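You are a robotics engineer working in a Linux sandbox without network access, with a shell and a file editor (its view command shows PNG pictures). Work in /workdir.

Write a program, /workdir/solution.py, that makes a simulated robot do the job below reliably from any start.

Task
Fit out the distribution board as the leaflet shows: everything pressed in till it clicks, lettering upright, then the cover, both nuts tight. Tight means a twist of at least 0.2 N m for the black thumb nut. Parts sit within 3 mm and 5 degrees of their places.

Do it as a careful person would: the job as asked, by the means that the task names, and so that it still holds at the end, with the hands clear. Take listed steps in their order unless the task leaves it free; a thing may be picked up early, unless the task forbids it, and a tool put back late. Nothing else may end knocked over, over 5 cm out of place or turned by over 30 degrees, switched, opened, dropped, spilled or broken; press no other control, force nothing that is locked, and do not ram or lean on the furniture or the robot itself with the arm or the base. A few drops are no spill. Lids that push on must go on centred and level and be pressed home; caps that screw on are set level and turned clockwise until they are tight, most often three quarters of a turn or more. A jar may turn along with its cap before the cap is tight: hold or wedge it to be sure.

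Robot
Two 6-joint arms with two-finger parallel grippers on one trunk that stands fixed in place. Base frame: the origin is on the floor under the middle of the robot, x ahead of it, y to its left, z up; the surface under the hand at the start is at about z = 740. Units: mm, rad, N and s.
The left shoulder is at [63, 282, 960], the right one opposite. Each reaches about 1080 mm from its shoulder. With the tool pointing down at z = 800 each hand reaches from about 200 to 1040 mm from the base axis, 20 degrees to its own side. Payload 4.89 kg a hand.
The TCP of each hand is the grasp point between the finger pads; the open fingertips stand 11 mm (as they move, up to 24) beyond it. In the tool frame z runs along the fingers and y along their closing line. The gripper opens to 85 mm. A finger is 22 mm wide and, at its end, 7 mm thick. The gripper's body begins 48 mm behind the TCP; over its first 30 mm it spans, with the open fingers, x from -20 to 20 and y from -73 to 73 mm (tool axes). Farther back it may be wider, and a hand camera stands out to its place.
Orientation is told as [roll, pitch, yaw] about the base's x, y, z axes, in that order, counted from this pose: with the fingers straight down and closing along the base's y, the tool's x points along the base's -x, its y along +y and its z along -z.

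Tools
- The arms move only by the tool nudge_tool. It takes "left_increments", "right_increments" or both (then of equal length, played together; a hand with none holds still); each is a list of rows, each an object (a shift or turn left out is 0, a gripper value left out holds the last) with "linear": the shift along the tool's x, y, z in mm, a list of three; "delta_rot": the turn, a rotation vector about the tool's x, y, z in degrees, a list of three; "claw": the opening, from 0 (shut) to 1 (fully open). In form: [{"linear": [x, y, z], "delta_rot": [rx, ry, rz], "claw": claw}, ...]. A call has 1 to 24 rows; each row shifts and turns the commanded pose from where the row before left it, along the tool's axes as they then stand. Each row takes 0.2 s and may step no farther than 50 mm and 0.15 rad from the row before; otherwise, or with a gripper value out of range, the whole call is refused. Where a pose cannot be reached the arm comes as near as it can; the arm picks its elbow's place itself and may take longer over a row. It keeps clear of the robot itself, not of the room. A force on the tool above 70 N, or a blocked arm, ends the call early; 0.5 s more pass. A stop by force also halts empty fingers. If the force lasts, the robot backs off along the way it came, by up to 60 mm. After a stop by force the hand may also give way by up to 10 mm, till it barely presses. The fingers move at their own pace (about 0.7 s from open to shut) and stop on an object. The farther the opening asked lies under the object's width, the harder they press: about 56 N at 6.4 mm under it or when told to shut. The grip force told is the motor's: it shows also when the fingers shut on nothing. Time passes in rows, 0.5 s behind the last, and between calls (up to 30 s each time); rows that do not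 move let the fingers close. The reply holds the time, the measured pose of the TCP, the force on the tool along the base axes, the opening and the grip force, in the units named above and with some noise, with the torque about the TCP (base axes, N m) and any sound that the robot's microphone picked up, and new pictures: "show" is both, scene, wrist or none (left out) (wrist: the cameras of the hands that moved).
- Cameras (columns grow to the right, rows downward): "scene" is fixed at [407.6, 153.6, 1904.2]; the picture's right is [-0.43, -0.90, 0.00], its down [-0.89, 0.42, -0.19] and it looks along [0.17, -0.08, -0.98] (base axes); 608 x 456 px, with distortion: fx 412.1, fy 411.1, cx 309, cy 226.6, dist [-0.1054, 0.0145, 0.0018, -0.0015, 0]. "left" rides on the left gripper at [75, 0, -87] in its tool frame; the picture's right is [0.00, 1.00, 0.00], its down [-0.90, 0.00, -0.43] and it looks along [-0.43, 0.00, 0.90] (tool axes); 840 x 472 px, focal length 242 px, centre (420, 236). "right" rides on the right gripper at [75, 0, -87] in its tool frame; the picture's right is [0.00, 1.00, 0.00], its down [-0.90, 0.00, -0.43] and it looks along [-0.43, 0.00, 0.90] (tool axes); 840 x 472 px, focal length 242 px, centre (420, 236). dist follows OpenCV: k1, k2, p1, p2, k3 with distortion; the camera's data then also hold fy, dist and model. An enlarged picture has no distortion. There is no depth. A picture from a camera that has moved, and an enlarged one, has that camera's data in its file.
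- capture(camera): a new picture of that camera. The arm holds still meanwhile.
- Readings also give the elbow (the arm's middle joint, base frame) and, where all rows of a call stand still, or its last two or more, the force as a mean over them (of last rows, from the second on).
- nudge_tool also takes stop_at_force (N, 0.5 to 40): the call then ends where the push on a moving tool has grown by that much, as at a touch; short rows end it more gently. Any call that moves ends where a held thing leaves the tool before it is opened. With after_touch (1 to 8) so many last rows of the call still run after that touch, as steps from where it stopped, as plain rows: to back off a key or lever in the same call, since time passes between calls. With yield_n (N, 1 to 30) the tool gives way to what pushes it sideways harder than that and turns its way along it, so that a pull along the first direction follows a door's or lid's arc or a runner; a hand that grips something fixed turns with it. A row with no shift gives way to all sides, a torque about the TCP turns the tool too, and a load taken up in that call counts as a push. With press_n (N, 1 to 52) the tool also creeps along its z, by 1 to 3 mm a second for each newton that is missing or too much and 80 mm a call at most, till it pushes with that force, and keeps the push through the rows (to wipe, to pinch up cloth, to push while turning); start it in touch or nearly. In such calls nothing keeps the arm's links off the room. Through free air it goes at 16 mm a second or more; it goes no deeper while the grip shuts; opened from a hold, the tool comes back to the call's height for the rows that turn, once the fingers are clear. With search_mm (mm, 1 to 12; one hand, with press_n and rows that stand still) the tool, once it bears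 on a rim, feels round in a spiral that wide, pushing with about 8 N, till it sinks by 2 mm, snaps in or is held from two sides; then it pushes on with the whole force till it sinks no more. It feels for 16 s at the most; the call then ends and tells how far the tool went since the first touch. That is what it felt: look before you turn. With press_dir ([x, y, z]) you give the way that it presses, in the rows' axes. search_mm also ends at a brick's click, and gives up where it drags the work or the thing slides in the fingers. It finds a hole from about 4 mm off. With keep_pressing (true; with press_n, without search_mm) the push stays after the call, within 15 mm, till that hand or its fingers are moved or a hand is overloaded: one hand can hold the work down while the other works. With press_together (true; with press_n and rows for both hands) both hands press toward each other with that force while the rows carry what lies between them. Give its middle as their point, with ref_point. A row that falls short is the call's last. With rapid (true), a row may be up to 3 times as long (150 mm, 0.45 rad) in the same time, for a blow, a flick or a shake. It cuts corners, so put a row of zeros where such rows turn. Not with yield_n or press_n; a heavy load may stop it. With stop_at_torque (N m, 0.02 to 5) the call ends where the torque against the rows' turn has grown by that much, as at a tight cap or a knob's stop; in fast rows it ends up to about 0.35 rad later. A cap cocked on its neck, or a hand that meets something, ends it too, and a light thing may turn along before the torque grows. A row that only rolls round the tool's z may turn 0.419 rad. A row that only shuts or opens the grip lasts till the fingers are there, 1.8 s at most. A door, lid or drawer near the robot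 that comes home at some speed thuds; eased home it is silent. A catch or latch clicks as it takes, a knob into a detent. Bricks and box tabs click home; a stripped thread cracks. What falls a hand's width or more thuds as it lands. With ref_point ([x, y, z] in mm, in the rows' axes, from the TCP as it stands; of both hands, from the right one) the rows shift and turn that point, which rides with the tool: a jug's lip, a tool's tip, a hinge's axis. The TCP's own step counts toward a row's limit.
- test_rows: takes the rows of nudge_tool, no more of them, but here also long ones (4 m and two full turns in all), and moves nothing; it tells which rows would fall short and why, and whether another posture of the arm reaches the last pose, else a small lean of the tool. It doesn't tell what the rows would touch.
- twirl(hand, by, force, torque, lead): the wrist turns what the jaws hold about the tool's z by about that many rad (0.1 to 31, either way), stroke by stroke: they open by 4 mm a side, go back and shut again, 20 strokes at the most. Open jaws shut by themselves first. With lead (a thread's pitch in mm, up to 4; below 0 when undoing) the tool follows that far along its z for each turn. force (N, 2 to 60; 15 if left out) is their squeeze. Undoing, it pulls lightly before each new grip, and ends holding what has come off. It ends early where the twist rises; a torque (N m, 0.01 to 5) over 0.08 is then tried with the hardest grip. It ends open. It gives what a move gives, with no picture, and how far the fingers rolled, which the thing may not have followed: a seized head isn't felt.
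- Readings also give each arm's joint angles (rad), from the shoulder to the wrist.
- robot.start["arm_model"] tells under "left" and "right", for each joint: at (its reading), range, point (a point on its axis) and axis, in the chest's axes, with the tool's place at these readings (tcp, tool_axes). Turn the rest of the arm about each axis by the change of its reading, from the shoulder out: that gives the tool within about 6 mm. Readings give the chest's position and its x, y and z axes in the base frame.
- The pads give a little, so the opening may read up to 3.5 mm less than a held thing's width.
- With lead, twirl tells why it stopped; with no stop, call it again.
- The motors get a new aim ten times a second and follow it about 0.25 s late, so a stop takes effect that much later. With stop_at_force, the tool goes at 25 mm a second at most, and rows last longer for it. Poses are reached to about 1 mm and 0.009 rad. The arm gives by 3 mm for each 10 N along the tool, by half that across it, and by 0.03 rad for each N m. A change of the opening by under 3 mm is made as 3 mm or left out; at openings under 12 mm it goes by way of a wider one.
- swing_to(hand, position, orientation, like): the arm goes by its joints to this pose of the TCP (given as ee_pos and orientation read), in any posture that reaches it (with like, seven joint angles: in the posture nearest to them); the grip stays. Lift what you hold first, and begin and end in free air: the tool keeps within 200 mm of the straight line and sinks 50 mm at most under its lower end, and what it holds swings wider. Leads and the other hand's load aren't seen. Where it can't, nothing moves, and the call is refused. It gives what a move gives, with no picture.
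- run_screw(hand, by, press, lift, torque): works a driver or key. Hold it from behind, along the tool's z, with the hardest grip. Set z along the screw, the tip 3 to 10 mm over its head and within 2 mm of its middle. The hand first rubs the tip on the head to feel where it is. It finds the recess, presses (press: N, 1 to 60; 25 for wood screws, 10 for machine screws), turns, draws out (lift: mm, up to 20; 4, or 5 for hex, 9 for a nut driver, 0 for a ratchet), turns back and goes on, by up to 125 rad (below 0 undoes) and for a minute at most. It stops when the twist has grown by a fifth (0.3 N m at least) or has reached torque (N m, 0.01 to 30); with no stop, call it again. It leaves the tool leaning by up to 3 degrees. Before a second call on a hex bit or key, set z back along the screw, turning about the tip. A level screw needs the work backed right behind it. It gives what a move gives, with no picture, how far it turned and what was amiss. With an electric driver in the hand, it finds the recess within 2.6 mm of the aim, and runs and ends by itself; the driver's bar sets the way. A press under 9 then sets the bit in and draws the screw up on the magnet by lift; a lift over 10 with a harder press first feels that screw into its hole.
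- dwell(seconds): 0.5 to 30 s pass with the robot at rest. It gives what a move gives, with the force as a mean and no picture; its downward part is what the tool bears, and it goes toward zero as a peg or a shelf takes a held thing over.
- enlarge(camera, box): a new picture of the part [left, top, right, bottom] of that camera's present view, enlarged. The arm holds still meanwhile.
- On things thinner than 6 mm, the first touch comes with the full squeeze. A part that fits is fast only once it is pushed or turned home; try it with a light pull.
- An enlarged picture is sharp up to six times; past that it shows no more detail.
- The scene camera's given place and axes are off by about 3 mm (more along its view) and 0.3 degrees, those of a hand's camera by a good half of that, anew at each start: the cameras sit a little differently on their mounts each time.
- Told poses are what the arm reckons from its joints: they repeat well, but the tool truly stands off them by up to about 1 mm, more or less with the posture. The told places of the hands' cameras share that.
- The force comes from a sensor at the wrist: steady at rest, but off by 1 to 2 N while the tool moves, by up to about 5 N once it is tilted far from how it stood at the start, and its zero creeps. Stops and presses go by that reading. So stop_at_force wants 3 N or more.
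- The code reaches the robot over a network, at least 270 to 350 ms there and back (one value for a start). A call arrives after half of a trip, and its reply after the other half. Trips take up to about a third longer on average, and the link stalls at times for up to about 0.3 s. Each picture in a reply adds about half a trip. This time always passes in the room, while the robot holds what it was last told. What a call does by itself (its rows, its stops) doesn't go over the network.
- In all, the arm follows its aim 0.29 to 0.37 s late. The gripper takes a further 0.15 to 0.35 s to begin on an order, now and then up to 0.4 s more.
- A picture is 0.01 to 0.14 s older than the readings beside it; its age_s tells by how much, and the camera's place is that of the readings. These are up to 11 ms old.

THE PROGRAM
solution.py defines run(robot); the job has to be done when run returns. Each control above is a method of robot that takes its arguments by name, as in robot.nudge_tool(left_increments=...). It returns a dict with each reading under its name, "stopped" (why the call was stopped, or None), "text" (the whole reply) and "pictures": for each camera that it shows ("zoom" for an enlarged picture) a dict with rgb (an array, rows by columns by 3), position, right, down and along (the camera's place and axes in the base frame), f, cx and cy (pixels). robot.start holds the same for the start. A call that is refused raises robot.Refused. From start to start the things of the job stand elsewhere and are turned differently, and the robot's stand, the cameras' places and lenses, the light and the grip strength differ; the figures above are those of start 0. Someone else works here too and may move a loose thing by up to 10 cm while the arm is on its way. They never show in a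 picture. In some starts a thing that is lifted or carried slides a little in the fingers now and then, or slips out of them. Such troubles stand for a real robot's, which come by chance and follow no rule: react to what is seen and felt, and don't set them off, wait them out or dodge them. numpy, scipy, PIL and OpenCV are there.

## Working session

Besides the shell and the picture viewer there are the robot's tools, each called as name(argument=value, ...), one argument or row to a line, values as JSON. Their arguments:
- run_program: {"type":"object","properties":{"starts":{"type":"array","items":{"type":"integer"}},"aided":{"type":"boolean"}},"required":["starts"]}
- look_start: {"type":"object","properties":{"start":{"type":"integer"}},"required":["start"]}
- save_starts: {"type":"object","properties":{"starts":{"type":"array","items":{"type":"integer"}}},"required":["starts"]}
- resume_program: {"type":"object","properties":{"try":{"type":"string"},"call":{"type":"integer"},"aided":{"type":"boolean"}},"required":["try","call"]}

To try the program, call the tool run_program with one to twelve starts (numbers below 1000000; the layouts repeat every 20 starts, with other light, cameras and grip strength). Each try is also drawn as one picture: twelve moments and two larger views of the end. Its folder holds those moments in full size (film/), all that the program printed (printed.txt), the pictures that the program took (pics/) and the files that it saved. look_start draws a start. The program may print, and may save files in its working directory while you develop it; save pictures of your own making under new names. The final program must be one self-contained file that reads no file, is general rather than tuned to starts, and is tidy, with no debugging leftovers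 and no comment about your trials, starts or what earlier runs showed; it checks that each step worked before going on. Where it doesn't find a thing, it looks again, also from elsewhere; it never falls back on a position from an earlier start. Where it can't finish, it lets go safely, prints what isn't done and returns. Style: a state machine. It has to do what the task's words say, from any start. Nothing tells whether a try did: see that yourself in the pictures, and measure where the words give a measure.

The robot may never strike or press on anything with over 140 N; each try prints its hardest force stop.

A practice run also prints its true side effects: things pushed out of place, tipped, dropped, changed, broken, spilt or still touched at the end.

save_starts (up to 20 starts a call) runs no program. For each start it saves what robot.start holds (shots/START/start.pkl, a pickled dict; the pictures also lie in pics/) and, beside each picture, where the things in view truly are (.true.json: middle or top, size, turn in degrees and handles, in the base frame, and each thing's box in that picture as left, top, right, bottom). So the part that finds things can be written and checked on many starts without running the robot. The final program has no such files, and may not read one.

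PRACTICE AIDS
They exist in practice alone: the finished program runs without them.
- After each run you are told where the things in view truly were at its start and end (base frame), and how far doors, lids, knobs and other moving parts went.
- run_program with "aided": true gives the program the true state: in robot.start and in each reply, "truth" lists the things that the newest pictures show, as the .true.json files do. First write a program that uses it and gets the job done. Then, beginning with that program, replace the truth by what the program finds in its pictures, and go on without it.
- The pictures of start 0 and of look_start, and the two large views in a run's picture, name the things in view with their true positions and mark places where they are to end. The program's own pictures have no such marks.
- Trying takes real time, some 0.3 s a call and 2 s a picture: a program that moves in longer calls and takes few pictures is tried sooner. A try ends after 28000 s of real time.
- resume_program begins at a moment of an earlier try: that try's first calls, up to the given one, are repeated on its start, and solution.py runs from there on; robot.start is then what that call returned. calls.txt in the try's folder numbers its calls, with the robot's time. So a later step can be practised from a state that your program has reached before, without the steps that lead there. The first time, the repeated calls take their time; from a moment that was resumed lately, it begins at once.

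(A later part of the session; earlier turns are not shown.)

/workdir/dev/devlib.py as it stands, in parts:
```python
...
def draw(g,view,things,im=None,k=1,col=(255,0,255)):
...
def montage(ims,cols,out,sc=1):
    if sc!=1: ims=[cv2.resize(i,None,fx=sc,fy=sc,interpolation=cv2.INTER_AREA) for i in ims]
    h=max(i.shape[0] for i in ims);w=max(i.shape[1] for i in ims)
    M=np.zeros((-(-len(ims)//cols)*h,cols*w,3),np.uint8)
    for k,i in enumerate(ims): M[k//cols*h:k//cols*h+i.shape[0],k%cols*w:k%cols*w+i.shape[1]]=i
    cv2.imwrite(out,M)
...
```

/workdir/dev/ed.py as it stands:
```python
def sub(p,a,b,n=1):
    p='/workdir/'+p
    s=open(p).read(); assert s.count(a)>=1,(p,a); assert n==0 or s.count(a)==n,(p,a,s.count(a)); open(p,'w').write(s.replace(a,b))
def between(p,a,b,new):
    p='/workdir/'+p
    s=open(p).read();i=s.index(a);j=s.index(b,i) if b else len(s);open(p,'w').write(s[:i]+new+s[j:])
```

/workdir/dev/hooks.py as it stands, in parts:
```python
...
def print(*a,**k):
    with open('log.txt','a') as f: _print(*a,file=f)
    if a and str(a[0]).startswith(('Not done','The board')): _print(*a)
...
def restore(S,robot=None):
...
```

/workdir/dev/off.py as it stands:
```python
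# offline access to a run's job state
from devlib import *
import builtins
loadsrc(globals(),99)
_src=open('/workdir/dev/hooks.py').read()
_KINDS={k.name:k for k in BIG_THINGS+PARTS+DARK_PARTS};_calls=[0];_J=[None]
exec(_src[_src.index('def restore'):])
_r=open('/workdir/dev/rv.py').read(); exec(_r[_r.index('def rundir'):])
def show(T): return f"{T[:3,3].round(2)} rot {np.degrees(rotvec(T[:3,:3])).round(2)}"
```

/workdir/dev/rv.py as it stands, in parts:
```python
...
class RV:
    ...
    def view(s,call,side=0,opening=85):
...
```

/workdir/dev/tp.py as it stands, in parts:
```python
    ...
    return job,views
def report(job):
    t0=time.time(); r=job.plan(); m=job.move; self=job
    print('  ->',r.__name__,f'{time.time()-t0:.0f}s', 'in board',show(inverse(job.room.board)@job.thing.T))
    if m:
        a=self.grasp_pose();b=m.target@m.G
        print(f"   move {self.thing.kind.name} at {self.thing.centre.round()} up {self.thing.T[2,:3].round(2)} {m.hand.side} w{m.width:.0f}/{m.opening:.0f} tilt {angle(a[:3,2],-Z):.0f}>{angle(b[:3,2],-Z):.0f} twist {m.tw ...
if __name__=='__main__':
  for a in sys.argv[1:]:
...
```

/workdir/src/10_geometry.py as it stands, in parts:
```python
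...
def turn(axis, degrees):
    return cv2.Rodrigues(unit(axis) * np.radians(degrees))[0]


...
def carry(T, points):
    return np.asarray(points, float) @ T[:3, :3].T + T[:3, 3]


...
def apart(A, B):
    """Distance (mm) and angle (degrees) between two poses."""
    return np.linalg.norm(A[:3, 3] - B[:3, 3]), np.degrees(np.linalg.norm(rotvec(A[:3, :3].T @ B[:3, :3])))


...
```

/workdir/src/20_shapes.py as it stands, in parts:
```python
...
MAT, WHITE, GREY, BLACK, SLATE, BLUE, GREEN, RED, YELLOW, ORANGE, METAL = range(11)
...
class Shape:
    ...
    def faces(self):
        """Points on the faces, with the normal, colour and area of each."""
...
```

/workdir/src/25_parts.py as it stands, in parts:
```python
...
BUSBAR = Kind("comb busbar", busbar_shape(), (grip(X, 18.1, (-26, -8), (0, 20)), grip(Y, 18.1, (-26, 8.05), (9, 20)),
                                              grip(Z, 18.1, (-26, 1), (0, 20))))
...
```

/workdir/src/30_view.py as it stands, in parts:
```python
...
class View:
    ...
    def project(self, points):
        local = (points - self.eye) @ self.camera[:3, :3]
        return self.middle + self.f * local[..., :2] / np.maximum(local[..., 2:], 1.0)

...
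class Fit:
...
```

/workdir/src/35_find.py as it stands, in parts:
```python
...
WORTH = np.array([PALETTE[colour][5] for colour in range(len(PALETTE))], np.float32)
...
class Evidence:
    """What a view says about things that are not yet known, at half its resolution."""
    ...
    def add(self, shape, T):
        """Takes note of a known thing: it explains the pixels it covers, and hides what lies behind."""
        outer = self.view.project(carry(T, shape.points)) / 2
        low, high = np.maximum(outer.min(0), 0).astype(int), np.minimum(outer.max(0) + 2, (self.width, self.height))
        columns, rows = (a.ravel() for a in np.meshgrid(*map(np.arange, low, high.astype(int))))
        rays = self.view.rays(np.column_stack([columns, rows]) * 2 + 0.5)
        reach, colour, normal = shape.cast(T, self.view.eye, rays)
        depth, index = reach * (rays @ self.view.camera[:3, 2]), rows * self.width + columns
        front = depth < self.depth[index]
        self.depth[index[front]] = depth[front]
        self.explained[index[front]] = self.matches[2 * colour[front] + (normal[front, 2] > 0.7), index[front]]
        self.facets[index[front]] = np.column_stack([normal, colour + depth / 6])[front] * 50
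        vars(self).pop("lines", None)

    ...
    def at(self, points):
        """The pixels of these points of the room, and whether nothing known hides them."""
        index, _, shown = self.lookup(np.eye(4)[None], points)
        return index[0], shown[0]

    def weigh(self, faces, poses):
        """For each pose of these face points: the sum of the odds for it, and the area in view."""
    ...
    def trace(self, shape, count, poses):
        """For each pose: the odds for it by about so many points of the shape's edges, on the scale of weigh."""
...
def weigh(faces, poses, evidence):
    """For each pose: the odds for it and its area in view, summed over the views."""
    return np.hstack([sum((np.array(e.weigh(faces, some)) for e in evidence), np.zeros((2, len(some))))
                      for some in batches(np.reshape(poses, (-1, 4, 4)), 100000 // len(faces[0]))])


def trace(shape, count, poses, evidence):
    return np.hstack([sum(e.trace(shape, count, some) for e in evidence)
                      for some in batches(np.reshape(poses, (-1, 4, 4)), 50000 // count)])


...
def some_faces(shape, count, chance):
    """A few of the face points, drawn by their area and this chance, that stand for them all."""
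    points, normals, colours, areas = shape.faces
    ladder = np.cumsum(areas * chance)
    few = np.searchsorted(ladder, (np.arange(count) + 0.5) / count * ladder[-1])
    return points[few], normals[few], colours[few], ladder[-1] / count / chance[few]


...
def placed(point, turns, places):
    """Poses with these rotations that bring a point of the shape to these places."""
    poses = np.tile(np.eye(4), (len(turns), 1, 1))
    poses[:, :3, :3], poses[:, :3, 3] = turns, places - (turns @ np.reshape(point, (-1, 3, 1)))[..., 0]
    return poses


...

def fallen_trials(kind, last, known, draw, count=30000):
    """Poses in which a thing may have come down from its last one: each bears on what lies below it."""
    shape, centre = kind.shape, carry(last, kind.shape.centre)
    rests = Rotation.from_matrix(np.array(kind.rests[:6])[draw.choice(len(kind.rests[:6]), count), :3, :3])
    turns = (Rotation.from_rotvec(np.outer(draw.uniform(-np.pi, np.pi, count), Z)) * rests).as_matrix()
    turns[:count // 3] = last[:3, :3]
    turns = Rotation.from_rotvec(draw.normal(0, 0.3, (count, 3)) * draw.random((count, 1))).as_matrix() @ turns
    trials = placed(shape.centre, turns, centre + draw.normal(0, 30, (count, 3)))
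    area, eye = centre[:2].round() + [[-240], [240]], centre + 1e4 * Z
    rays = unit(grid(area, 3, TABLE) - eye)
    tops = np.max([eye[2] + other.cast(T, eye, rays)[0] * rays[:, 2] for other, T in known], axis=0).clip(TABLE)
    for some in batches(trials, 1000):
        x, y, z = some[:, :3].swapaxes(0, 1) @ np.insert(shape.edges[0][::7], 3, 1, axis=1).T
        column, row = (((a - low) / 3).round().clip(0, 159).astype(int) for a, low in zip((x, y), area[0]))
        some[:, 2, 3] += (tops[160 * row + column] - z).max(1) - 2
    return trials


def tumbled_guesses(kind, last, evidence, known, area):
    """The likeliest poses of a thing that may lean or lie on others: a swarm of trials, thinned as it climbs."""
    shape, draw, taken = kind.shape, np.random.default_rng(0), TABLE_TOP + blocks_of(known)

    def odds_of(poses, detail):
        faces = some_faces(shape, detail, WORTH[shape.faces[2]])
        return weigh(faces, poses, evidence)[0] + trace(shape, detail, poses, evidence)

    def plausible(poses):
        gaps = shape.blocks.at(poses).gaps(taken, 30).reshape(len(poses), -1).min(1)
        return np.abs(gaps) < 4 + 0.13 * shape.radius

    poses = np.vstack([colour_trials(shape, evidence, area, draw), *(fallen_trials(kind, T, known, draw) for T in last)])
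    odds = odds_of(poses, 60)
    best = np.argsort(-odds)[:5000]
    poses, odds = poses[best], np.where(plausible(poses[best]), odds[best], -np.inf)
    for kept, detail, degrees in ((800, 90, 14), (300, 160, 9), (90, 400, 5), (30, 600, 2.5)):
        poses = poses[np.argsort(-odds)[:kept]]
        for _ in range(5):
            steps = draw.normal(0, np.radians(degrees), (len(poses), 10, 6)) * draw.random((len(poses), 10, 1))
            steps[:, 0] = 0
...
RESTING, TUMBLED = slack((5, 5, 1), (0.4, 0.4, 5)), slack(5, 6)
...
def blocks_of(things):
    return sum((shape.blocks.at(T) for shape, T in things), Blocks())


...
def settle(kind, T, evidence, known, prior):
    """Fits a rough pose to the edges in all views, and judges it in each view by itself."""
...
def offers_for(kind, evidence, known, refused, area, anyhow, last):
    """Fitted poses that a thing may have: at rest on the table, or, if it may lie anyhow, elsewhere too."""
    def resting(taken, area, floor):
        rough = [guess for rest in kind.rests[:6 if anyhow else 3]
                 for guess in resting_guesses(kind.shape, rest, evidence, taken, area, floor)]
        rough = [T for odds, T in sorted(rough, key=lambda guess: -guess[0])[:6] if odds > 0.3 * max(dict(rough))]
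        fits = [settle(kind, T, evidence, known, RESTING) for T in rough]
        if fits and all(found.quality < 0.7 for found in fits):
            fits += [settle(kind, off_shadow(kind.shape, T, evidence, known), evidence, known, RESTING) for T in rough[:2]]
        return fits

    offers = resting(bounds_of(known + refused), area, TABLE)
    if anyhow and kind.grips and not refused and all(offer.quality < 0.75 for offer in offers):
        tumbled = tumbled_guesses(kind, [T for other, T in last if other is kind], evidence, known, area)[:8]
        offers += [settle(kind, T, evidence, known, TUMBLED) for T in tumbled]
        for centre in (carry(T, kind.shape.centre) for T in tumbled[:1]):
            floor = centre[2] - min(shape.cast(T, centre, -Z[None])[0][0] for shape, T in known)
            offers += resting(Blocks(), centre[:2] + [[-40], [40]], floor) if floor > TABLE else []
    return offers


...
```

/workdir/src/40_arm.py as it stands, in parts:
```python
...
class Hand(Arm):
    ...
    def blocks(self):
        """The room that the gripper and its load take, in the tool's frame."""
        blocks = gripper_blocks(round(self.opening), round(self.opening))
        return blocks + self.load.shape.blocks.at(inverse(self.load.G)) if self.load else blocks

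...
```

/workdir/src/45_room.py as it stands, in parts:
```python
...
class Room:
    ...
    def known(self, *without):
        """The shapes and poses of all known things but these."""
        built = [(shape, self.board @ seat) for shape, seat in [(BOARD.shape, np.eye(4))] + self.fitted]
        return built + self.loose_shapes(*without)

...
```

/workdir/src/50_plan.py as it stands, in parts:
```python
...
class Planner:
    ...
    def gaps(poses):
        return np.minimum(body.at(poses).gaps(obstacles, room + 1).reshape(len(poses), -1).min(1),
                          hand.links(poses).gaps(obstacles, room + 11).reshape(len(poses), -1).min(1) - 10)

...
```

View /workdir/pics/t.jpg

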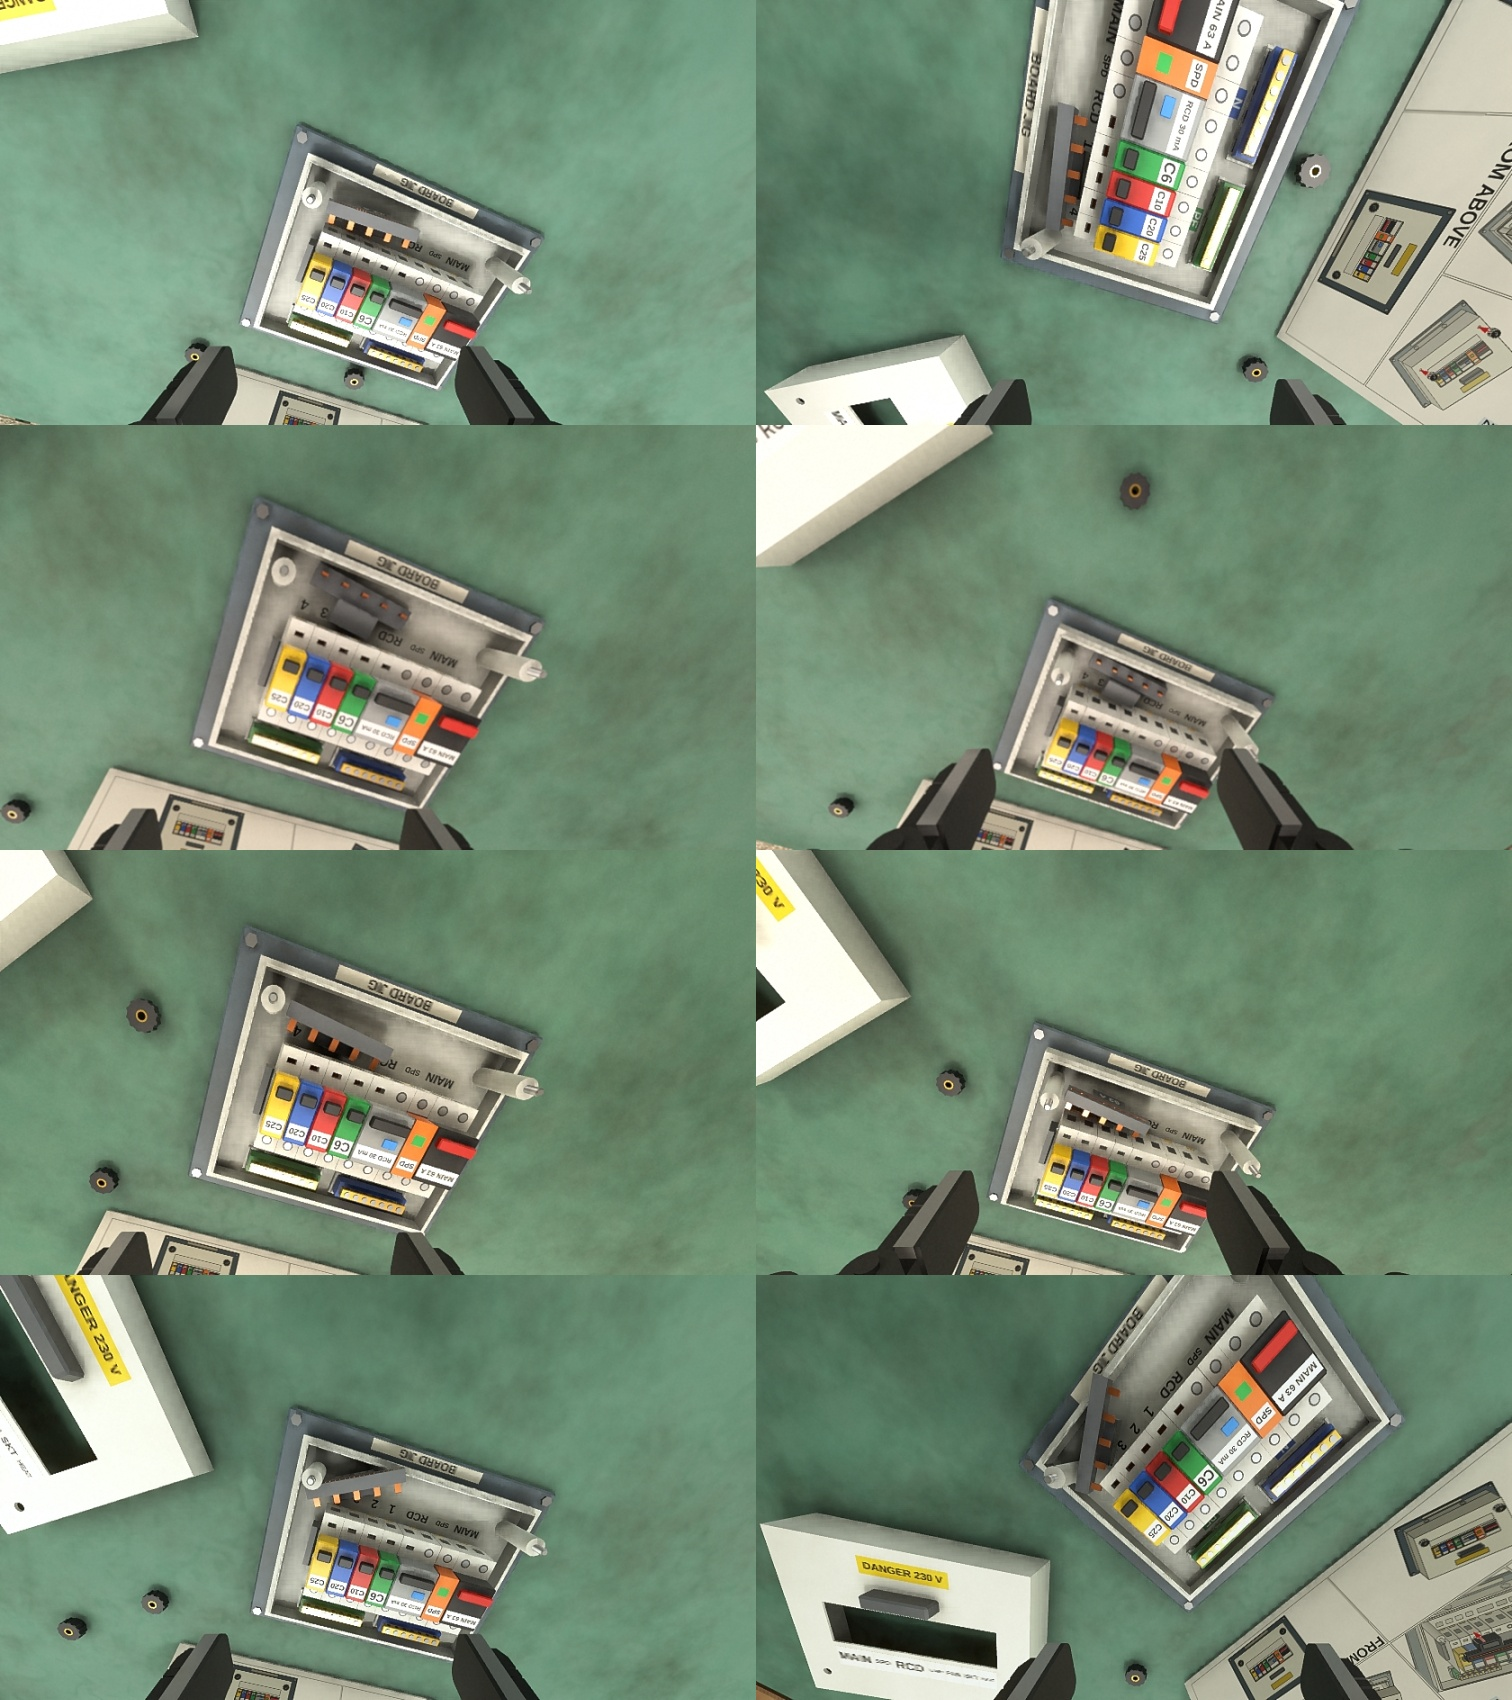

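```bash
cd /workdir/dev; export OMP_NUM_THREADS=1 OPENBLAS_NUM_THREADS=1; python3 tseek.py -v 015_start42@652 015_start52@746 015_start57@782 015_start70@472 | cut -c1-150 | awk '/^      /{split($1,a,"q"); if (a[2]+0<0.45) next} {print}'; grep -A14 "call=472" ../runs/015_start70/log.txt | cut -c1-200
```

```text
      q0.48 n403 at [597. -33. 804.] up [-0.1  0.1  1. ] colour 0.89 edges 0.45 seen 11409
      q0.52 n405 at [584. -33. 795.] up [0.1 0.1 1. ] colour 0.85 edges 0.45 seen 10931
      q0.48 n367 at [597. -15. 808.] up [0.2 0.3 0.9] colour 0.74 edges 0.20 seen 12384
      q0.52 n376 at [598.  -6. 807.] up [0.  0.2 1. ] colour 0.77 edges 0.39 seen 12353
      q0.47 n309 at [584. -56. 761.] up [ 0. -0.  1.] colour 1.32 edges -0.01 seen 7950
      q0.45 n592 at [603. -34. 826.] up [0.  0.3 1. ] colour 0.91 edges 0.35 seen 17942
      q0.45 n616 at [597. -30. 787.] up [ 0.  -0.7  0.7] colour 1.06 edges 0.71 seen 12716
      q0.47 n562 at [600. -31. 797.] up [ 0.4 -0.1  0.9] colour 0.78 edges 0.59 seen 14502
      q0.48 n567 at [600. -31. 799.] up [ 0. -0.  1.] colour 0.84 edges 0.64 seen 14933
      q0.48 n550 at [596. -31. 783.] up [-0.  -0.2  1. ] colour 1.00 edges 0.64 seen 13031
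      q0.97 n479 at [ 492. -365.  774.] up [0. 0. 1.] colour 1.08 edges 2.09 seen 108896
      q0.97 n479 at [ 492. -365.  774.] up [0. 0. 1.] colour 1.08 edges 2.08 seen 109832
015_start42 652 comb busbar views 4/4 19s was lost now LOST
      q0.54 n403 at [584. -36. 816.] up [0.  0.3 1. ] colour 0.52 edges 0.16 seen 12033
      q0.46 n382 at [588. -36. 814.] up [ 0.1 -0.5  0.9] colour 0.71 edges 0.13 seen 11716
      q0.50 n372 at [590. -23. 790.] up [ 0.4 -0.4  0.9] colour 1.15 edges 0.22 seen 9569
      q0.46 n413 at [574. -36. 814.] up [0.  0.5 0.8] colour 0.57 edges 0.09 seen 12492
      q0.54 n396 at [584. -23. 787.] up [ 0.2 -0.3  0.9] colour 0.73 edges 0.21 seen 9494
      q0.45 n319 at [582. -38. 762.] up [-0. -0.  1.] colour 0.85 edges 0.11 seen 7886
      q0.46 n617 at [583. -24. 794.] up [0.2 0.1 1. ] colour 0.73 edges 0.12 seen 13993
      q0.48 n604 at [591.   5. 769.] up [-0.2 -0.1  1. ] colour 1.19 edges 0.31 seen 11289
      q0.47 n566 at [594.   4. 768.] up [-0.1  0.3  1. ] colour 1.27 edges 0.27 seen 11021
      q0.46 n599 at [593.   4. 770.] up [-0.3  0.2  0.9] colour 1.24 edges 0.29 seen 11009
      q0.45 n487 at [580. -56. 761.] up [-0. -0.  1.] colour 0.82 edges 0.06 seen 11500
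015_start52 746 comb busbar views 4/4 15s was lost now LOST
      q0.45 n390 at [673. -37. 811.] up [-0.3  0.3  0.9] colour 0.77 edges 0.22 seen 11913
      q0.46 n366 at [688. -51. 806.] up [ 0.2 -0.4  0.9] colour 0.79 edges 0.23 seen 11141
      q0.45 n386 at [683. -31. 777.] up [0.  0.1 1. ] colour 0.93 edges 0.35 seen 8741
      q0.48 n418 at [674. -38. 817.] up [0.1 0.3 0.9] colour 0.51 edges 0.05 seen 12409
      q0.46 n311 at [685. -64. 762.] up [ 0. -0.  1.] colour 1.12 edges -0.35 seen 7369
      q0.45 n375 at [677. -40. 769.] up [0. 1. 0.] colour 1.23 edges -0.10 seen 6024
      q0.45 n318 at [685. -39. 762.] up [ 0. -0.  1.] colour 1.26 edges 0.08 seen 7675
      q0.51 n340 at [680.  -6. 760.] up [-0. -0.  1.] colour 0.67 edges 0.04 seen 7474
      q0.46 n580 at [684. -31. 779.] up [0.  0.4 0.9] colour 0.77 edges 0.22 seen 13208
015_start57 782 comb busbar views 4/4 15s was lost now LOST
      q0.56 n407 at [645. -45. 792.] up [-0.  -0.1  1. ] colour 0.95 edges -0.16 seen 10967
      q0.53 n346 at [647. -20. 794.] up [-0.1  0.   1. ] colour 0.73 edges 0.12 seen 11971
      q0.45 n272 at [645. -60. 763.] up [ 0.  0. -1.] colour 1.21 edges -0.64 seen 7466
      q0.46 n256 at [662.  14. 763.] up [-0.  0.  1.] colour 1.20 edges -0.02 seen 6936
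      q0.46 n530 at [647. -40. 797.] up [-0.2  0.   1. ] colour 0.76 edges 0.13 seen 15255
      q0.47 n547 at [643. -36. 797.] up [-0.1 -0.3  0.9] colour 0.67 edges 0.16 seen 15507
      q0.45 n508 at [644. -24. 784.] up [ 0.  -0.1  1. ] colour 0.71 edges 0.22 seen 13776
      q0.46 n515 at [641. -16. 760.] up [-0.2  0.1  1. ] colour 0.71 edges 0.44 seen 12271
      q0.49 n557 at [642. -44. 789.] up [ 0.  -0.3  0.9] colour 0.79 edges 0.11 seen 14411
      q0.45 n605 at [657. -18. 761.] up [0.2 0.  1. ] colour 1.11 edges 0.89 seen 11203
      q0.50 n836 at [644. -41. 795.] up [ 0.  -0.3  1. ] colour 0.72 edges 0.17 seen 17825
      q0.45 n682 at [644. -20. 783.] up [-0.3 -0.1  1. ] colour 0.77 edges 0.13 seen 16568
015_start70 472 comb busbar views 4/4 16s same
== choose [comb busbar] t=954 call=472 real=1333
== seek [comb busbar] t=954 call=472 real=1333
    [('comb busbar', [644, -41, 795], 1.0)] LOST []
== choose [comb busbar] t=985 call=481 real=1375
== plan [comb busbar] t=985 call=481 real=1375
   move comb busbar at [644. -41. 795.] right w36/50 tilt 18>0 twist 0.0 cost 2.4 tip [  0.  -23.    3.5] to seat
== approach [comb busbar] t=985 call=481 real=1375
   fit refind pic483 r47 q 0.54 n 223 moved [-0.07  0.56 -0.05] rot [-0.13 -0.02 -0.08]
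== choose [comb busbar] t=996 call=483 real=1383
== seek [comb busbar] t=996 call=483 real=1383
    [('comb busbar', None, '')] LOST ['comb busbar']
== choose [comb busbar] t=1019 call=491 real=1420
== survey [comb busbar] t=1019 call=491 real=1420
    [('leaflet', [977, -40, 871], 1.0), ('cover', [620, -375, 773], 1.0), ('carton', [1016, 440, 764], 1.0), ('comb busbar', [640, -100, 770], 0.0), ('thumb nut', [828, -279, 748], 1.0), ('thumb nut',
== choose [comb busbar] t=1063 call=511 real=1470
== plan [comb busbar] t=1063 call=511 real=1470
```

```bash
cd /workdir/dev; export OMP_NUM_THREADS=1 OPENBLAS_NUM_THREADS=1; cat > t.py <<'E'
exec(open('off.py').read())
out={}
for run,c0,c,yaw,rest in (('015_start42',652,(596,-31,769),-86,90),('015_start52',746,(592,-22,762),-95,180),('015_start57',782,(698,-33,769),-95,90),('015_start70',472,(640,-100,770),-63,90)):
    rv=RV(run); S=next(S for S in rv.st if S['state']=='seek' and S['calls']==c0); job=restore(S); known=job.room.known()
    ev=[Evidence(rv.view(k),known) for k in [c for c in rv.calls if c>c0][:4]]
    fs=[]
    for dy in (-10,0,10,-20,20):
        T=placed(BUSBAR.shape.centre,(turn(Z,yaw+dy)@turn(X,rest))[None],np.array([c],float))[0]
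        fs.append(settle(BUSBAR,T,ev,known,TUMBLED))
    f=max(fs,key=Fit.support); out[run,c0]=f.T
    od,seen=weigh(BUSBAR.shape.faces,f.T,ev)[:,0]
    print(run,[round(f.quality,2) for f in fs],carry(f.T,BUSBAR.shape.centre).round(),f.T[2,:3].round(2),f'colour {od:.0f} edges {trace(BUSBAR.shape,600,f.T,ev)[0]:.0f} seen {seen:.0f}','gap',BUSBAR.shape.blocks.at(f.T).gaps(blocks_of(known)).min())
    job.thing.T,job.thing.lost=f.T,False
    exec(open('tp.py').read().split('def report')[1].split("if __name__")[0].join(['def report','']))
    report(job)
pickle.dump(out,open('../data/busbars.pkl','wb'))
E
python3 t.py
```

```text
015_start42 [np.float64(0.76), np.float64(0.75), np.float64(0.76), np.float64(0.38), np.float64(0.38)] [596. -30. 767.] [-0.03  1.   -0.03] colour 8598 edges 11749 seen 11296 gap -3.386567843042423
  -> choose 6s in board [ 38.67 -48.94  35.84] rot [91.74  4.89  1.74]
015_start52 [np.float64(0.7), np.float64(0.7), np.float64(0.69), np.float64(0.37), np.float64(0.31)] [592. -21. 761.] [ 0.01  0.01 -1.  ] colour 15451 edges 5888 seen 12963 gap -0.8003303007117823
  -> choose 6s in board [ 30.47 -71.02  31.53] rot [179.33  -8.59   0.53]
015_start57 [np.float64(0.71), np.float64(0.71), np.float64(0.72), np.float64(0.28), np.float64(0.35)] [699. -32. 769.] [ 0.  1. -0.] colour 7280 edges 11855 seen 10958 gap -0.20629211131853076
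  -> choose 7s in board [ 43.66 -46.19  37.96] rot [90.04 -4.74 -4.12]
015_start70 [np.float64(0.73), np.float64(0.74), np.float64(0.73), np.float64(0.4), np.float64(0.34)] [640. -99. 771.] [-0.03  1.   -0.  ] colour 7652 edges 7085 seen 11199 gap -3.007697146158966
  -> choose 7s in board [ 54.94 -55.96  39.09] rot [88.18 22.51 19.53]
```

```bash
cd /workdir/runs; for s in 46 53 55 57 48; do echo "--- $s"; grep -B9 -A1 "EXC Blocked" 015_start$s/log.txt | grep -v "^== \(choose\|plan\)" | cut -c1-230; done; grep -h "move .* bar" 015_*/log.txt | grep -o " w[0-9]*/" | sort | uniq -c
```

```text
--- 46
   fit verify pic94 r38 q 0.91 n 205 moved [-0.07  0.99 -0.86] rot [2.32 0.06 0.03]
   fit verify pic94 r38 q 0.94 n 205 moved [-0.07  1.   -5.65] rot [2.15 0.02 0.06]
   move earth bar at [686. 176. 748.] left w70/84 tilt 40>50 twist 0 cost 10.3 tip [ 0.  -1.7 10.9] to [685. 220.]
== approach [earth bar] t=207 call=94 real=560
   fit refind pic97 r38 q 0.92 n 252 moved [0.38 0.16 0.19] rot [-0.07 -0.16 -0.16]
== grasp [earth bar] t=216 call=97 real=569
   gripped 0.0 42.6 [ 0.6 -1.6  7.9]
!! EXC Blocked  ['grasp:2041']
== back_off [earth bar] t=228 call=101 real=578
--- 53
   fit verify pic100 r38 q 0.85 n 249 moved [-0.    0.11 -0.45] rot [0.31 0.13 0.14]
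   fit verify pic100 r38 q 0.85 n 249 moved [ 0.04  0.04 -5.14] rot [ 0.31 -0.22  0.04]
   move earth bar at [750.  80. 748.] left w70/84 tilt 0>0 twist 0 cost 19.8 tip [ 0.  -5.   9.5] to [380.  30.]
== approach [earth bar] t=213 call=100 real=560
   fit refind pic102 r38 q 0.93 n 202 moved [ 0.02 -0.29  0.18] rot [-0.18  0.    0.03]
== grasp [earth bar] t=218 call=102 real=569
   gripped 0.0 36.9 [-1.9 -0.1  9.3]
!! EXC Blocked  ['grasp:2041']
== back_off [earth bar] t=235 call=109 real=583
--- 55
   fit see_load pic138 r38 q 0.89 n 224 moved [ 0.19 -0.29 -0.67] rot [-0.   -0.14 -0.04]
   > 141 left [ 420.6 -140.2  762.8] F [0.  0.  0.9] M [-0.04 -0.07 -0.03] w 69.9 ['stopped in row 9 (left hand): touch']
   move earth bar at [ 406. -140.  754.] right w70/84 tilt 0>0 twist 0.0 cost 2.3 tip [ 0.  -0.   7.5] to seat
== approach [earth bar] t=322 call=144 real=675
   fit refind pic150 r38 q 0.86 n 292 moved [ 0.1   0.47 -0.03] rot [-0.08 -0.   -0.04]
== grasp [earth bar] t=338 call=150 real=689
   gripped 0.0 47.7 [-0.5  0.   0.4]
!! EXC Blocked  ['grasp:2041']
== back_off [earth bar] t=354 call=158 real=705
--- 57
   fit verify pic88 r38 q 0.93 n 205 moved [ 0.01 -0.84 -0.93] rot [-2.09  0.02 -0.18]
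   fit verify pic88 r38 q 0.92 n 205 moved [ 0.04 -0.88 -5.71] rot [-2.   -0.04 -0.19]
   move earth bar at [870. 411. 748.] left w70/84 tilt 40>50 twist 0 cost 11.4 tip [ 0.  -1.7 10.9] to [515. 480.]
== approach [earth bar] t=196 call=88 real=553
   fit refind pic90 r38 q 0.93 n 251 moved [1.3  0.52 0.25] rot [ 0.14 -0.22  0.06]
== grasp [earth bar] t=202 call=90 real=560
   gripped 0.0 45.8 [-4.5  1.   5.6]
!! EXC Blocked  ['grasp:2041']
== back_off [earth bar] t=218 call=98 real=575
--- 48
   fit verify pic698 r15 q 0.90 n 207 moved [ 0.09 -0.03  0.02] rot [-1.89 -0.25 19.38]
   fit verify pic698 r15 q 0.91 n 207 moved [ 0.06 -0.03 -4.89] rot [-1.85 -0.15 19.37]
   move thumb nut at [ 778. -234.  748.] right w25/39 tilt 0>0 twist 0.0 cost 0.2 tip [0. 0. 5.] to seat
== approach [thumb nut] t=1539 call=698 real=1903
   fit refind pic700 r15 q 0.96 n 227 moved [ 1.29  0.54 -0.23] rot [-0.09 -0.04 -1.79]
== grasp [thumb nut] t=1544 call=700 real=1908
   gripped 0.0 39.3 [-0.2  0.3  0. ]
!! EXC Blocked  ['grasp:2041']
== back_off [thumb nut] t=1556 call=705 real=1915
      4  w28/
     69  w70/
```

```bash
cd /workdir/runs; for s in 46 53 55 57 48; do echo "--- $s"; grep -A7 "EXC Blocked" 015_start$s/log.txt | grep -E "^    \[|move" | cut -c1-230; done; grep -c "gripped 0.0" 01[134]*/log.txt | grep -v ":0"; sed -n 95,104p 015_start46/calls.txt | cut -c1-250
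```

```text
--- 46
    [('earth bar', [766, 233, 748], 0.0)] LOST []
   move earth bar at [766. 233. 748.] left w28/42 tilt 0>0 twist 0 cost 18.7 tip [ 0.   3.5 13.8] to [685. 234.]
--- 53
    [('earth bar', [750, -6, 748], 0.0)] LOST []
   move earth bar at [750.  -6. 748.] right w70/84 tilt 0>0 twist 0 cost 19.1 tip [-0.   5.   9.5] to [383. -68.]
--- 55
    [('earth bar', [441, -188, 754], 1.0)] LOST []
   move earth bar at [ 441. -188.  754.] right w70/84 tilt 0>0 twist 0.0 cost 4.3 tip [ 0.  -9.   7.5] to seat
--- 57
    [('earth bar', [910, 358, 748], 0.0)] LOST []
   move earth bar at [910. 358. 748.] left w70/84 tilt 0>0 twist 0 cost 17.9 tip [ 0.  -1.8  9.5] to [503. 473.]
--- 48
    [('thumb nut', [836, -228, 748], 1.0)] LOST []
   move thumb nut at [ 836. -228.  748.] right w25/39 tilt 20>20 twist 0 cost 2.6 tip [-1.2  0.   6.7] to [ 565. -240.]
011_start10/log.txt:1
011_start11/log.txt:1
011_start12/log.txt:1
011_start13/log.txt:1
011_start5/log.txt:1
011_start6/log.txt:1
011_start8/log.txt:1
011_start9/log.txt:1
013_start14/log.txt:1
013_start15/log.txt:1
013_start16/log.txt:4
013_start17/log.txt:2
013_start18/log.txt:2
013_start19/log.txt:1
013_start24/log.txt:2
013_start25/log.txt:5
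013_start30/log.txt:1
014_start21/log.txt:3
014_start22/log.txt:1
014_start23/log.txt:4
014_start26/log.txt:3
014_start27/log.txt:7
014_start28/log.txt:3
014_start31/log.txt:7
014_start33/log.txt:2
014_start34/log.txt:7
014_start44/log.txt:3
014_start50/log.txt:2
95 214.9 s nudge_tool
96 216.1 s nudge_tool
97 216.4 s enlarge
98 219.8 s nudge_tool
99 223.3 s nudge_tool
100 225.5 s nudge_tool
101 228.1 s nudge_tool
102 230.8 s nudge_tool
103 231.9 s nudge_tool
104 237.0 s nudge_tool
```

```bash
cd /workdir/dev; export OMP_NUM_THREADS=1 OPENBLAS_NUM_THREADS=1; cat > t.py <<'E'
from ed import *
F='src/35_find.py'
sub(F,'''        self.explained[index[front]] = self.matches[2 * colour[front] + (normal[front, 2] > 0.7), index[front]]
        self.facets[index[front]] = np.column_stack([normal, colour + depth / 6])[front] * 50
''','''        index, depth, colour, normal = index[front], depth[front], colour[front], normal[front]
        self.depth[index] = depth
        self.explained[index] = np.maximum(self.matches[2 * colour + (normal[:, 2] > 0.7), index],
                                           0.7 * self.matches[2 * colour, index])
        self.facets[index] = 50 * np.column_stack([normal, colour + depth / 6])
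''')
sub(F,'''        self.depth[index[front]] = depth[front]
''','')
E
python3 t.py;  python3 tseek.py -v 015_start42@652 015_start52@746 015_start57@782 015_start70@472 | cut -c1-150 | awk '/^      /{split($1,a,"q"); if (a[2]+0<0.55) next} {print}'
```

```text
      q0.56 n574 at [600. -31. 799.] up [ 0.  -0.1  1. ] colour 0.33 edges 0.56 seen 14876
      q0.98 n479 at [ 492. -365.  774.] up [0. 0. 1.] colour 1.08 edges 2.09 seen 108896
      q0.97 n479 at [ 492. -365.  774.] up [0. 0. 1.] colour 1.08 edges 2.07 seen 109831
      q0.98 n479 at [ 492. -365.  774.] up [0. 0. 1.] colour 1.08 edges 2.09 seen 108865
      q0.97 n474 at [ 492. -364.  776.] up [-0. -0.  1.] colour 1.07 edges 2.04 seen 110942
015_start42 652 comb busbar views 4/4 20s was lost now LOST
      q0.57 n306 at [579. -62. 762.] up [ 0. -0.  1.] colour 0.13 edges 0.02 seen 8266
015_start52 746 comb busbar views 4/4 15s was lost now LOST
      q0.55 n388 at [673. -36. 805.] up [-0.   0.4  0.9] colour 0.17 edges 0.21 seen 11434
015_start57 782 comb busbar views 4/4 15s was lost now LOST
015_start70 472 comb busbar views 4/4 15s was [644. -41. 795.] now LOST
```

```bash
cd /workdir/dev; export OMP_NUM_THREADS=1 OPENBLAS_NUM_THREADS=1; cat > t.py <<'E'
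from ed import *
F='src/35_find.py'
between(F,'def fallen_trials(','    turns = Rotation.from_rotvec(draw.normal(0, 0.3','''def fallen_trials(shape, last, known, draw, count=60000):
    """Poses in which a thing may have come down from its last one: each bears on what lies below it."""
    centre = carry(last, shape.centre)
    turns = last[:3, :3] @ draw.choice(Rotation.create_group("O").as_matrix(), count)
    turns[:count // 8] = last[:3, :3]
''')
sub(F,'fallen_trials(kind, T, known, draw)','fallen_trials(shape, T, known, draw)')
sub(F,'def tumbled_guesses(kind, last,','def tumbled_guesses(shape, last,')
sub(F,'shape, draw, taken = kind.shape, np.random','draw, taken = np.random')
sub(F,'tumbled_guesses(kind, [T','tumbled_guesses(kind.shape, [T')
E
python3 t.py;  python3 tseek.py -v 015_start42@652 015_start52@746 015_start57@782 015_start70@472 | cut -c1-150 | awk '/^      /{split($1,a,"q"); if (a[2]+0<0.55) next} {print}'
cat > t2.py <<'E'
exec(open('off.py').read())
for (run,c0),T in pickle.load(open('../data/busbars.pkl','rb')).items():
    rv=RV(run); S=next(S for S in rv.st if S['state']=='seek' and S['calls']==c0); job=restore(S); known=job.room.known()
    ev=[Evidence(rv.view(k),known) for k in [c for c in rv.calls if c>c0][:3]]
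    sh=BUSBAR.shape
    def od(P,d): return weigh(some_faces(sh,d,WORTH[sh.faces[2]]),P,ev)[0],trace(sh,d,P,ev)
    print(run,'true',np.ravel(od(T,60)).round(),np.ravel(od(T,600)).round())
    G=tumbled_guesses(sh,[job.thing.T],ev,known,job.thing.centre[:2]+[[-180],[180]])
    for g in G[:3]: print('   ',np.round(apart(g,T)),np.ravel(od(g,600)).round())
    P=fallen_trials(sh,job.thing.T,known,np.random.default_rng(1)); o=sum(od(P,60)); rank=np.argsort(np.argsort(-o))
    d=np.linalg.norm(P[:,:3]@[*sh.centre,1]-carry(T,sh.centre),axis=1); a=np.degrees(np.arccos(((P[:,:3,:3]*T[:3,:3]).sum((1,2))-1).clip(-2,2)/2))
    near=(d<8)&(a<18); print('   near',near.sum(),np.sort(rank[near])[:6],o[near].max() if near.any() else 0,np.sort(o)[[-1,-800,-5000]])
E
python3 t2.py
```

```text
      q0.97 n479 at [ 492. -365.  774.] up [0. 0. 1.] colour 1.08 edges 2.09 seen 108899
      q0.98 n479 at [ 492. -365.  774.] up [0. 0. 1.] colour 1.08 edges 2.09 seen 108931
      q0.97 n474 at [ 492. -364.  776.] up [-0. -0.  1.] colour 1.08 edges 2.05 seen 110933
      q0.77 n646 at [ 492. -364.  758.] up [ 0. -0. -1.] colour 0.76 edges 1.70 seen 123326
      q0.97 n474 at [ 492. -363.  776.] up [-0. -0.  1.] colour 1.07 edges 2.04 seen 111014
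      q0.76 n646 at [ 492. -363.  758.] up [ 0. -0. -1.] colour 0.76 edges 1.68 seen 123746
      q0.76 n643 at [ 492. -363.  759.] up [ 0. -0. -1.] colour 0.76 edges 1.67 seen 123969
      q0.76 n646 at [ 492. -364.  758.] up [ 0. -0. -1.] colour 0.76 edges 1.70 seen 123406
015_start42 652 comb busbar views 4/4 18s was lost now LOST
      q0.57 n306 at [579. -62. 762.] up [ 0. -0.  1.] colour 0.13 edges 0.02 seen 8265
015_start52 746 comb busbar views 4/4 15s was lost now LOST
015_start57 782 comb busbar views 4/4 15s was lost now LOST
      q0.55 n380 at [660. -21. 796.] up [0.2 0.9 0.2] colour -0.07 edges -0.04 seen 8000
      q0.56 n400 at [645. -41. 793.] up [-0.  -0.2  1. ] colour 0.50 edges -0.05 seen 11243
015_start70 472 comb busbar views 4/4 16s was [644. -41. 795.] now LOST
015_start42 true [1360. 9053.] [1642. 8674.]
    [ 42. 173.] [8981. 9196.]
    [ 30. 180.] [8055. 8807.]
    [ 32. 172.] [7949. 8861.]
   near 24 [ 182  427  919 1199 1469 1513] 8676.353744630676 [15800.55  5198.16 -3901.58]
015_start52 true [4769. 4578.] [4295. 3931.]
    [ 22. 179.] [7187. 4766.]
    [ 28. 174.] [7833. 3904.]
    [ 35. 158.] [7638. 4034.]
   near 25 [ 38  66  69  96 108 114] 9985.615988229274 [14700.69  4410.2  -2974.2 ]
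015_start57 true [ 330. 9183.] [-260. 9197.]
    [30. 89.] [9713. 2596.]
    [ 39. 179.] [9990. 1896.]
    [39. 90.] [8387. 3312.]
   near 19 [ 50 182 249 414 442 517] 7854.334473555486 [11676.82  3586.62 -4068.02]
015_start70 true [ 679. 6304.] [ 668. 5351.]
    [58. 88.] [6791. 4162.]
    [ 75. 102.] [5053. 5815.]
    [68. 85.] [6384. 3869.]
   near 1 [1781] -3091.955396321774 [ 8419.46  -200.19 -8873.7 ]
```

```bash
cd /workdir/dev; export OMP_NUM_THREADS=1 OPENBLAS_NUM_THREADS=1; cat > t2.py <<'E'
exec(open('off.py').read())
ims=[]
for (run,c0),T in list(pickle.load(open('../data/busbars.pkl','rb')).items())[::2]:
    rv=RV(run); S=next(S for S in rv.st if S['state']=='seek' and S['calls']==c0); job=restore(S); known=job.room.known()
    ev=[Evidence(rv.view(k),known) for k in [c for c in rv.calls if c>c0][:3]]
    sh=BUSBAR.shape
    G=tumbled_guesses(sh,[job.thing.T],ev,known,job.thing.centre[:2]+[[-180],[180]])
    for e in ev:
        c=e.view.project(carry(T,sh.centre)).astype(int); x0,y0=np.clip(c-(120,100),0,(600,272))
        a=draw(globals(),e.view,[(sh,G[0])])[y0:y0+200,x0:x0+240]
        m=np.dstack([e.explained,e.matches[2*BLACK+1]*(1-e.explained),e.matches[2*BLACK]*(1-e.explained)]).reshape(e.height,e.width,3).astype(np.float32)
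        m=cv2.resize(np.uint8(m*255),None,fx=2,fy=2,interpolation=cv2.INTER_NEAREST)[y0:y0+200,x0:x0+240]
        ims+=[a,m]
montage(ims,6,'../pics/t.jpg',1.15)
E
python3 t2.py
```

```text
(no output)
```

View /workdir/pics/t.jpg

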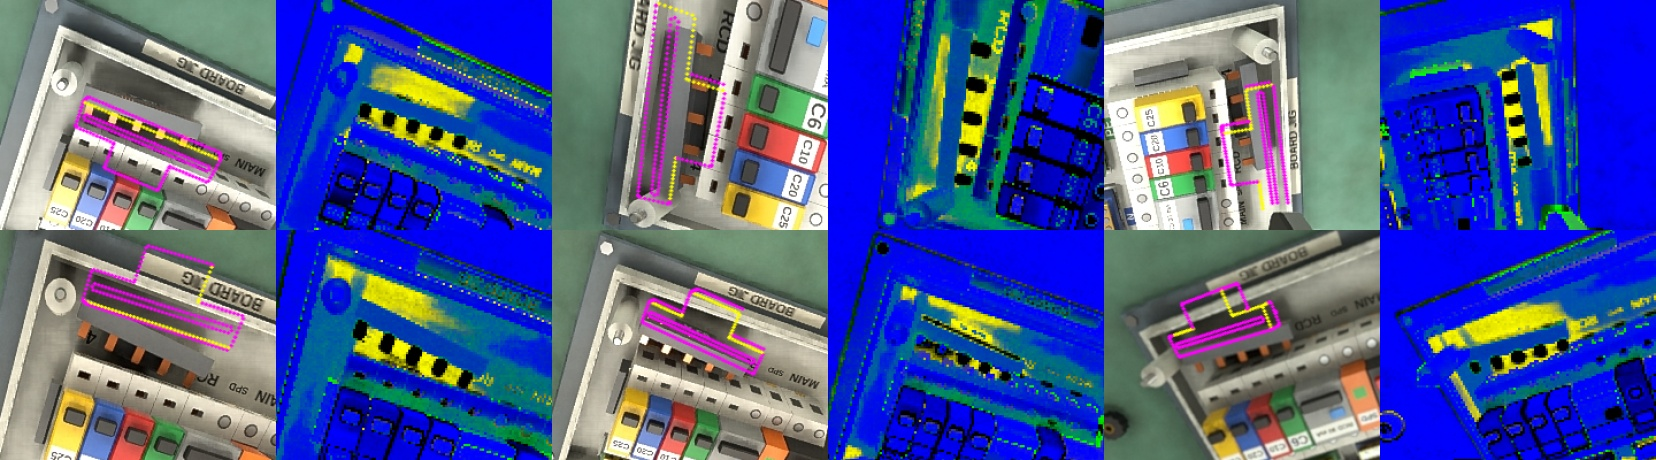

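```bash
cd /workdir/dev; export OMP_NUM_THREADS=1 OPENBLAS_NUM_THREADS=1; cat > t.py <<'E'
from ed import *
F='src/35_find.py'
sub(F,'''np.maximum(self.matches[2 * colour + (normal[:, 2] > 0.7), index],
                                           0.7 * self.matches[2 * colour, index])''','self.matches[2 * colour + (normal[:, 2] > 0.7), index]')
E
python3 t.py; (timeout 570 python3 tseek.py '015_start4*' 015_start51 015_start64 014_start26@255 014_start44@257 014_start27@656 014_start28@618 014_start31@692  > /tmp/a.txt 2>&1 & timeout 570 python3 tseek.py '015_start5[2-7]' 015_start70 '014_start2[1-3]' > /tmp/b.txt 2>&1; wait); cat /tmp/a.txt /tmp/b.txt | grep -vE "views (2/2|3/3) .*same"; cat /tmp/a.txt /tmp/b.txt | wc -l
```

```text
015_start42 652 comb busbar views 4/4 22s was lost now LOST
015_start42 685 comb busbar views 4/4 23s was lost now LOST
015_start42 736 comb busbar views 4/4 25s was lost now LOST
015_start42 790 comb busbar views 4/4 17s was [ 969.  290. 1004.] now (array([1001.,  300.,  954.]), array([ 0.12, -0.61,  0.79]))
015_start46 717 thumb nut views 4/4 16s was lost now LOST
015_start46 824 thumb nut views 4/4 75s was lost now LOST
015_start46 877 thumb nut views 4/4 48s was [ 925. -259. 1021.] now (array([ 927., -261., 1009.]), array([ 0.7 , -0.52,  0.5 ]))
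015_start46 891 thumb nut views 4/4 55s was [ 928. -267. 1008.] now (array([ 928., -261., 1008.]), array([-0.77,  0.4 ,  0.51]))
015_start46 905 thumb nut views 4/4 50s was [ 932. -261. 1009.] now (array([ 932., -254., 1009.]), array([0.68, 0.53, 0.51]))
015_start48 754 thumb nut views 4/4 51s was lost now LOST
015_start64 587 comb busbar views 4/4 17s same
014_start26 255 surge base views 2/4 3s was lost now (array([588.,  27., 780.]), array([-0.  ,  0.12,  0.99]))
014_start44 257 surge base views 2/4 4s was lost now (array([705., -54., 780.]), array([ 0.  , -0.01,  1.  ]))
014_start27 656 cover views 2/4 6s was lost now (array([ 586., -191.,  815.]), array([-0.38,  0.  ,  0.92]))
014_start28 618 cover views 2/4 4s was lost now (array([602.,   8., 810.]), array([-0.  , -0.06,  1.  ]))
014_start31 692 cover views 2/4 6s was lost now (array([ 683., -137.,  815.]), array([-0.38,  0.  ,  0.92]))
015_start52 746 comb busbar views 4/4 16s was lost now LOST
015_start52 781 comb busbar views 3/3 12s was lost now LOST
015_start52 830 comb busbar views 3/3 13s was lost now LOST
015_start57 782 comb busbar views 4/4 18s was lost now LOST
015_start70 472 comb busbar views 4/4 19s was [644. -41. 795.] now LOST
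015_start70 483 comb busbar views 4/4 18s was lost now LOST
015_start70 511 comb busbar views 4/4 19s was lost now LOST
87
```

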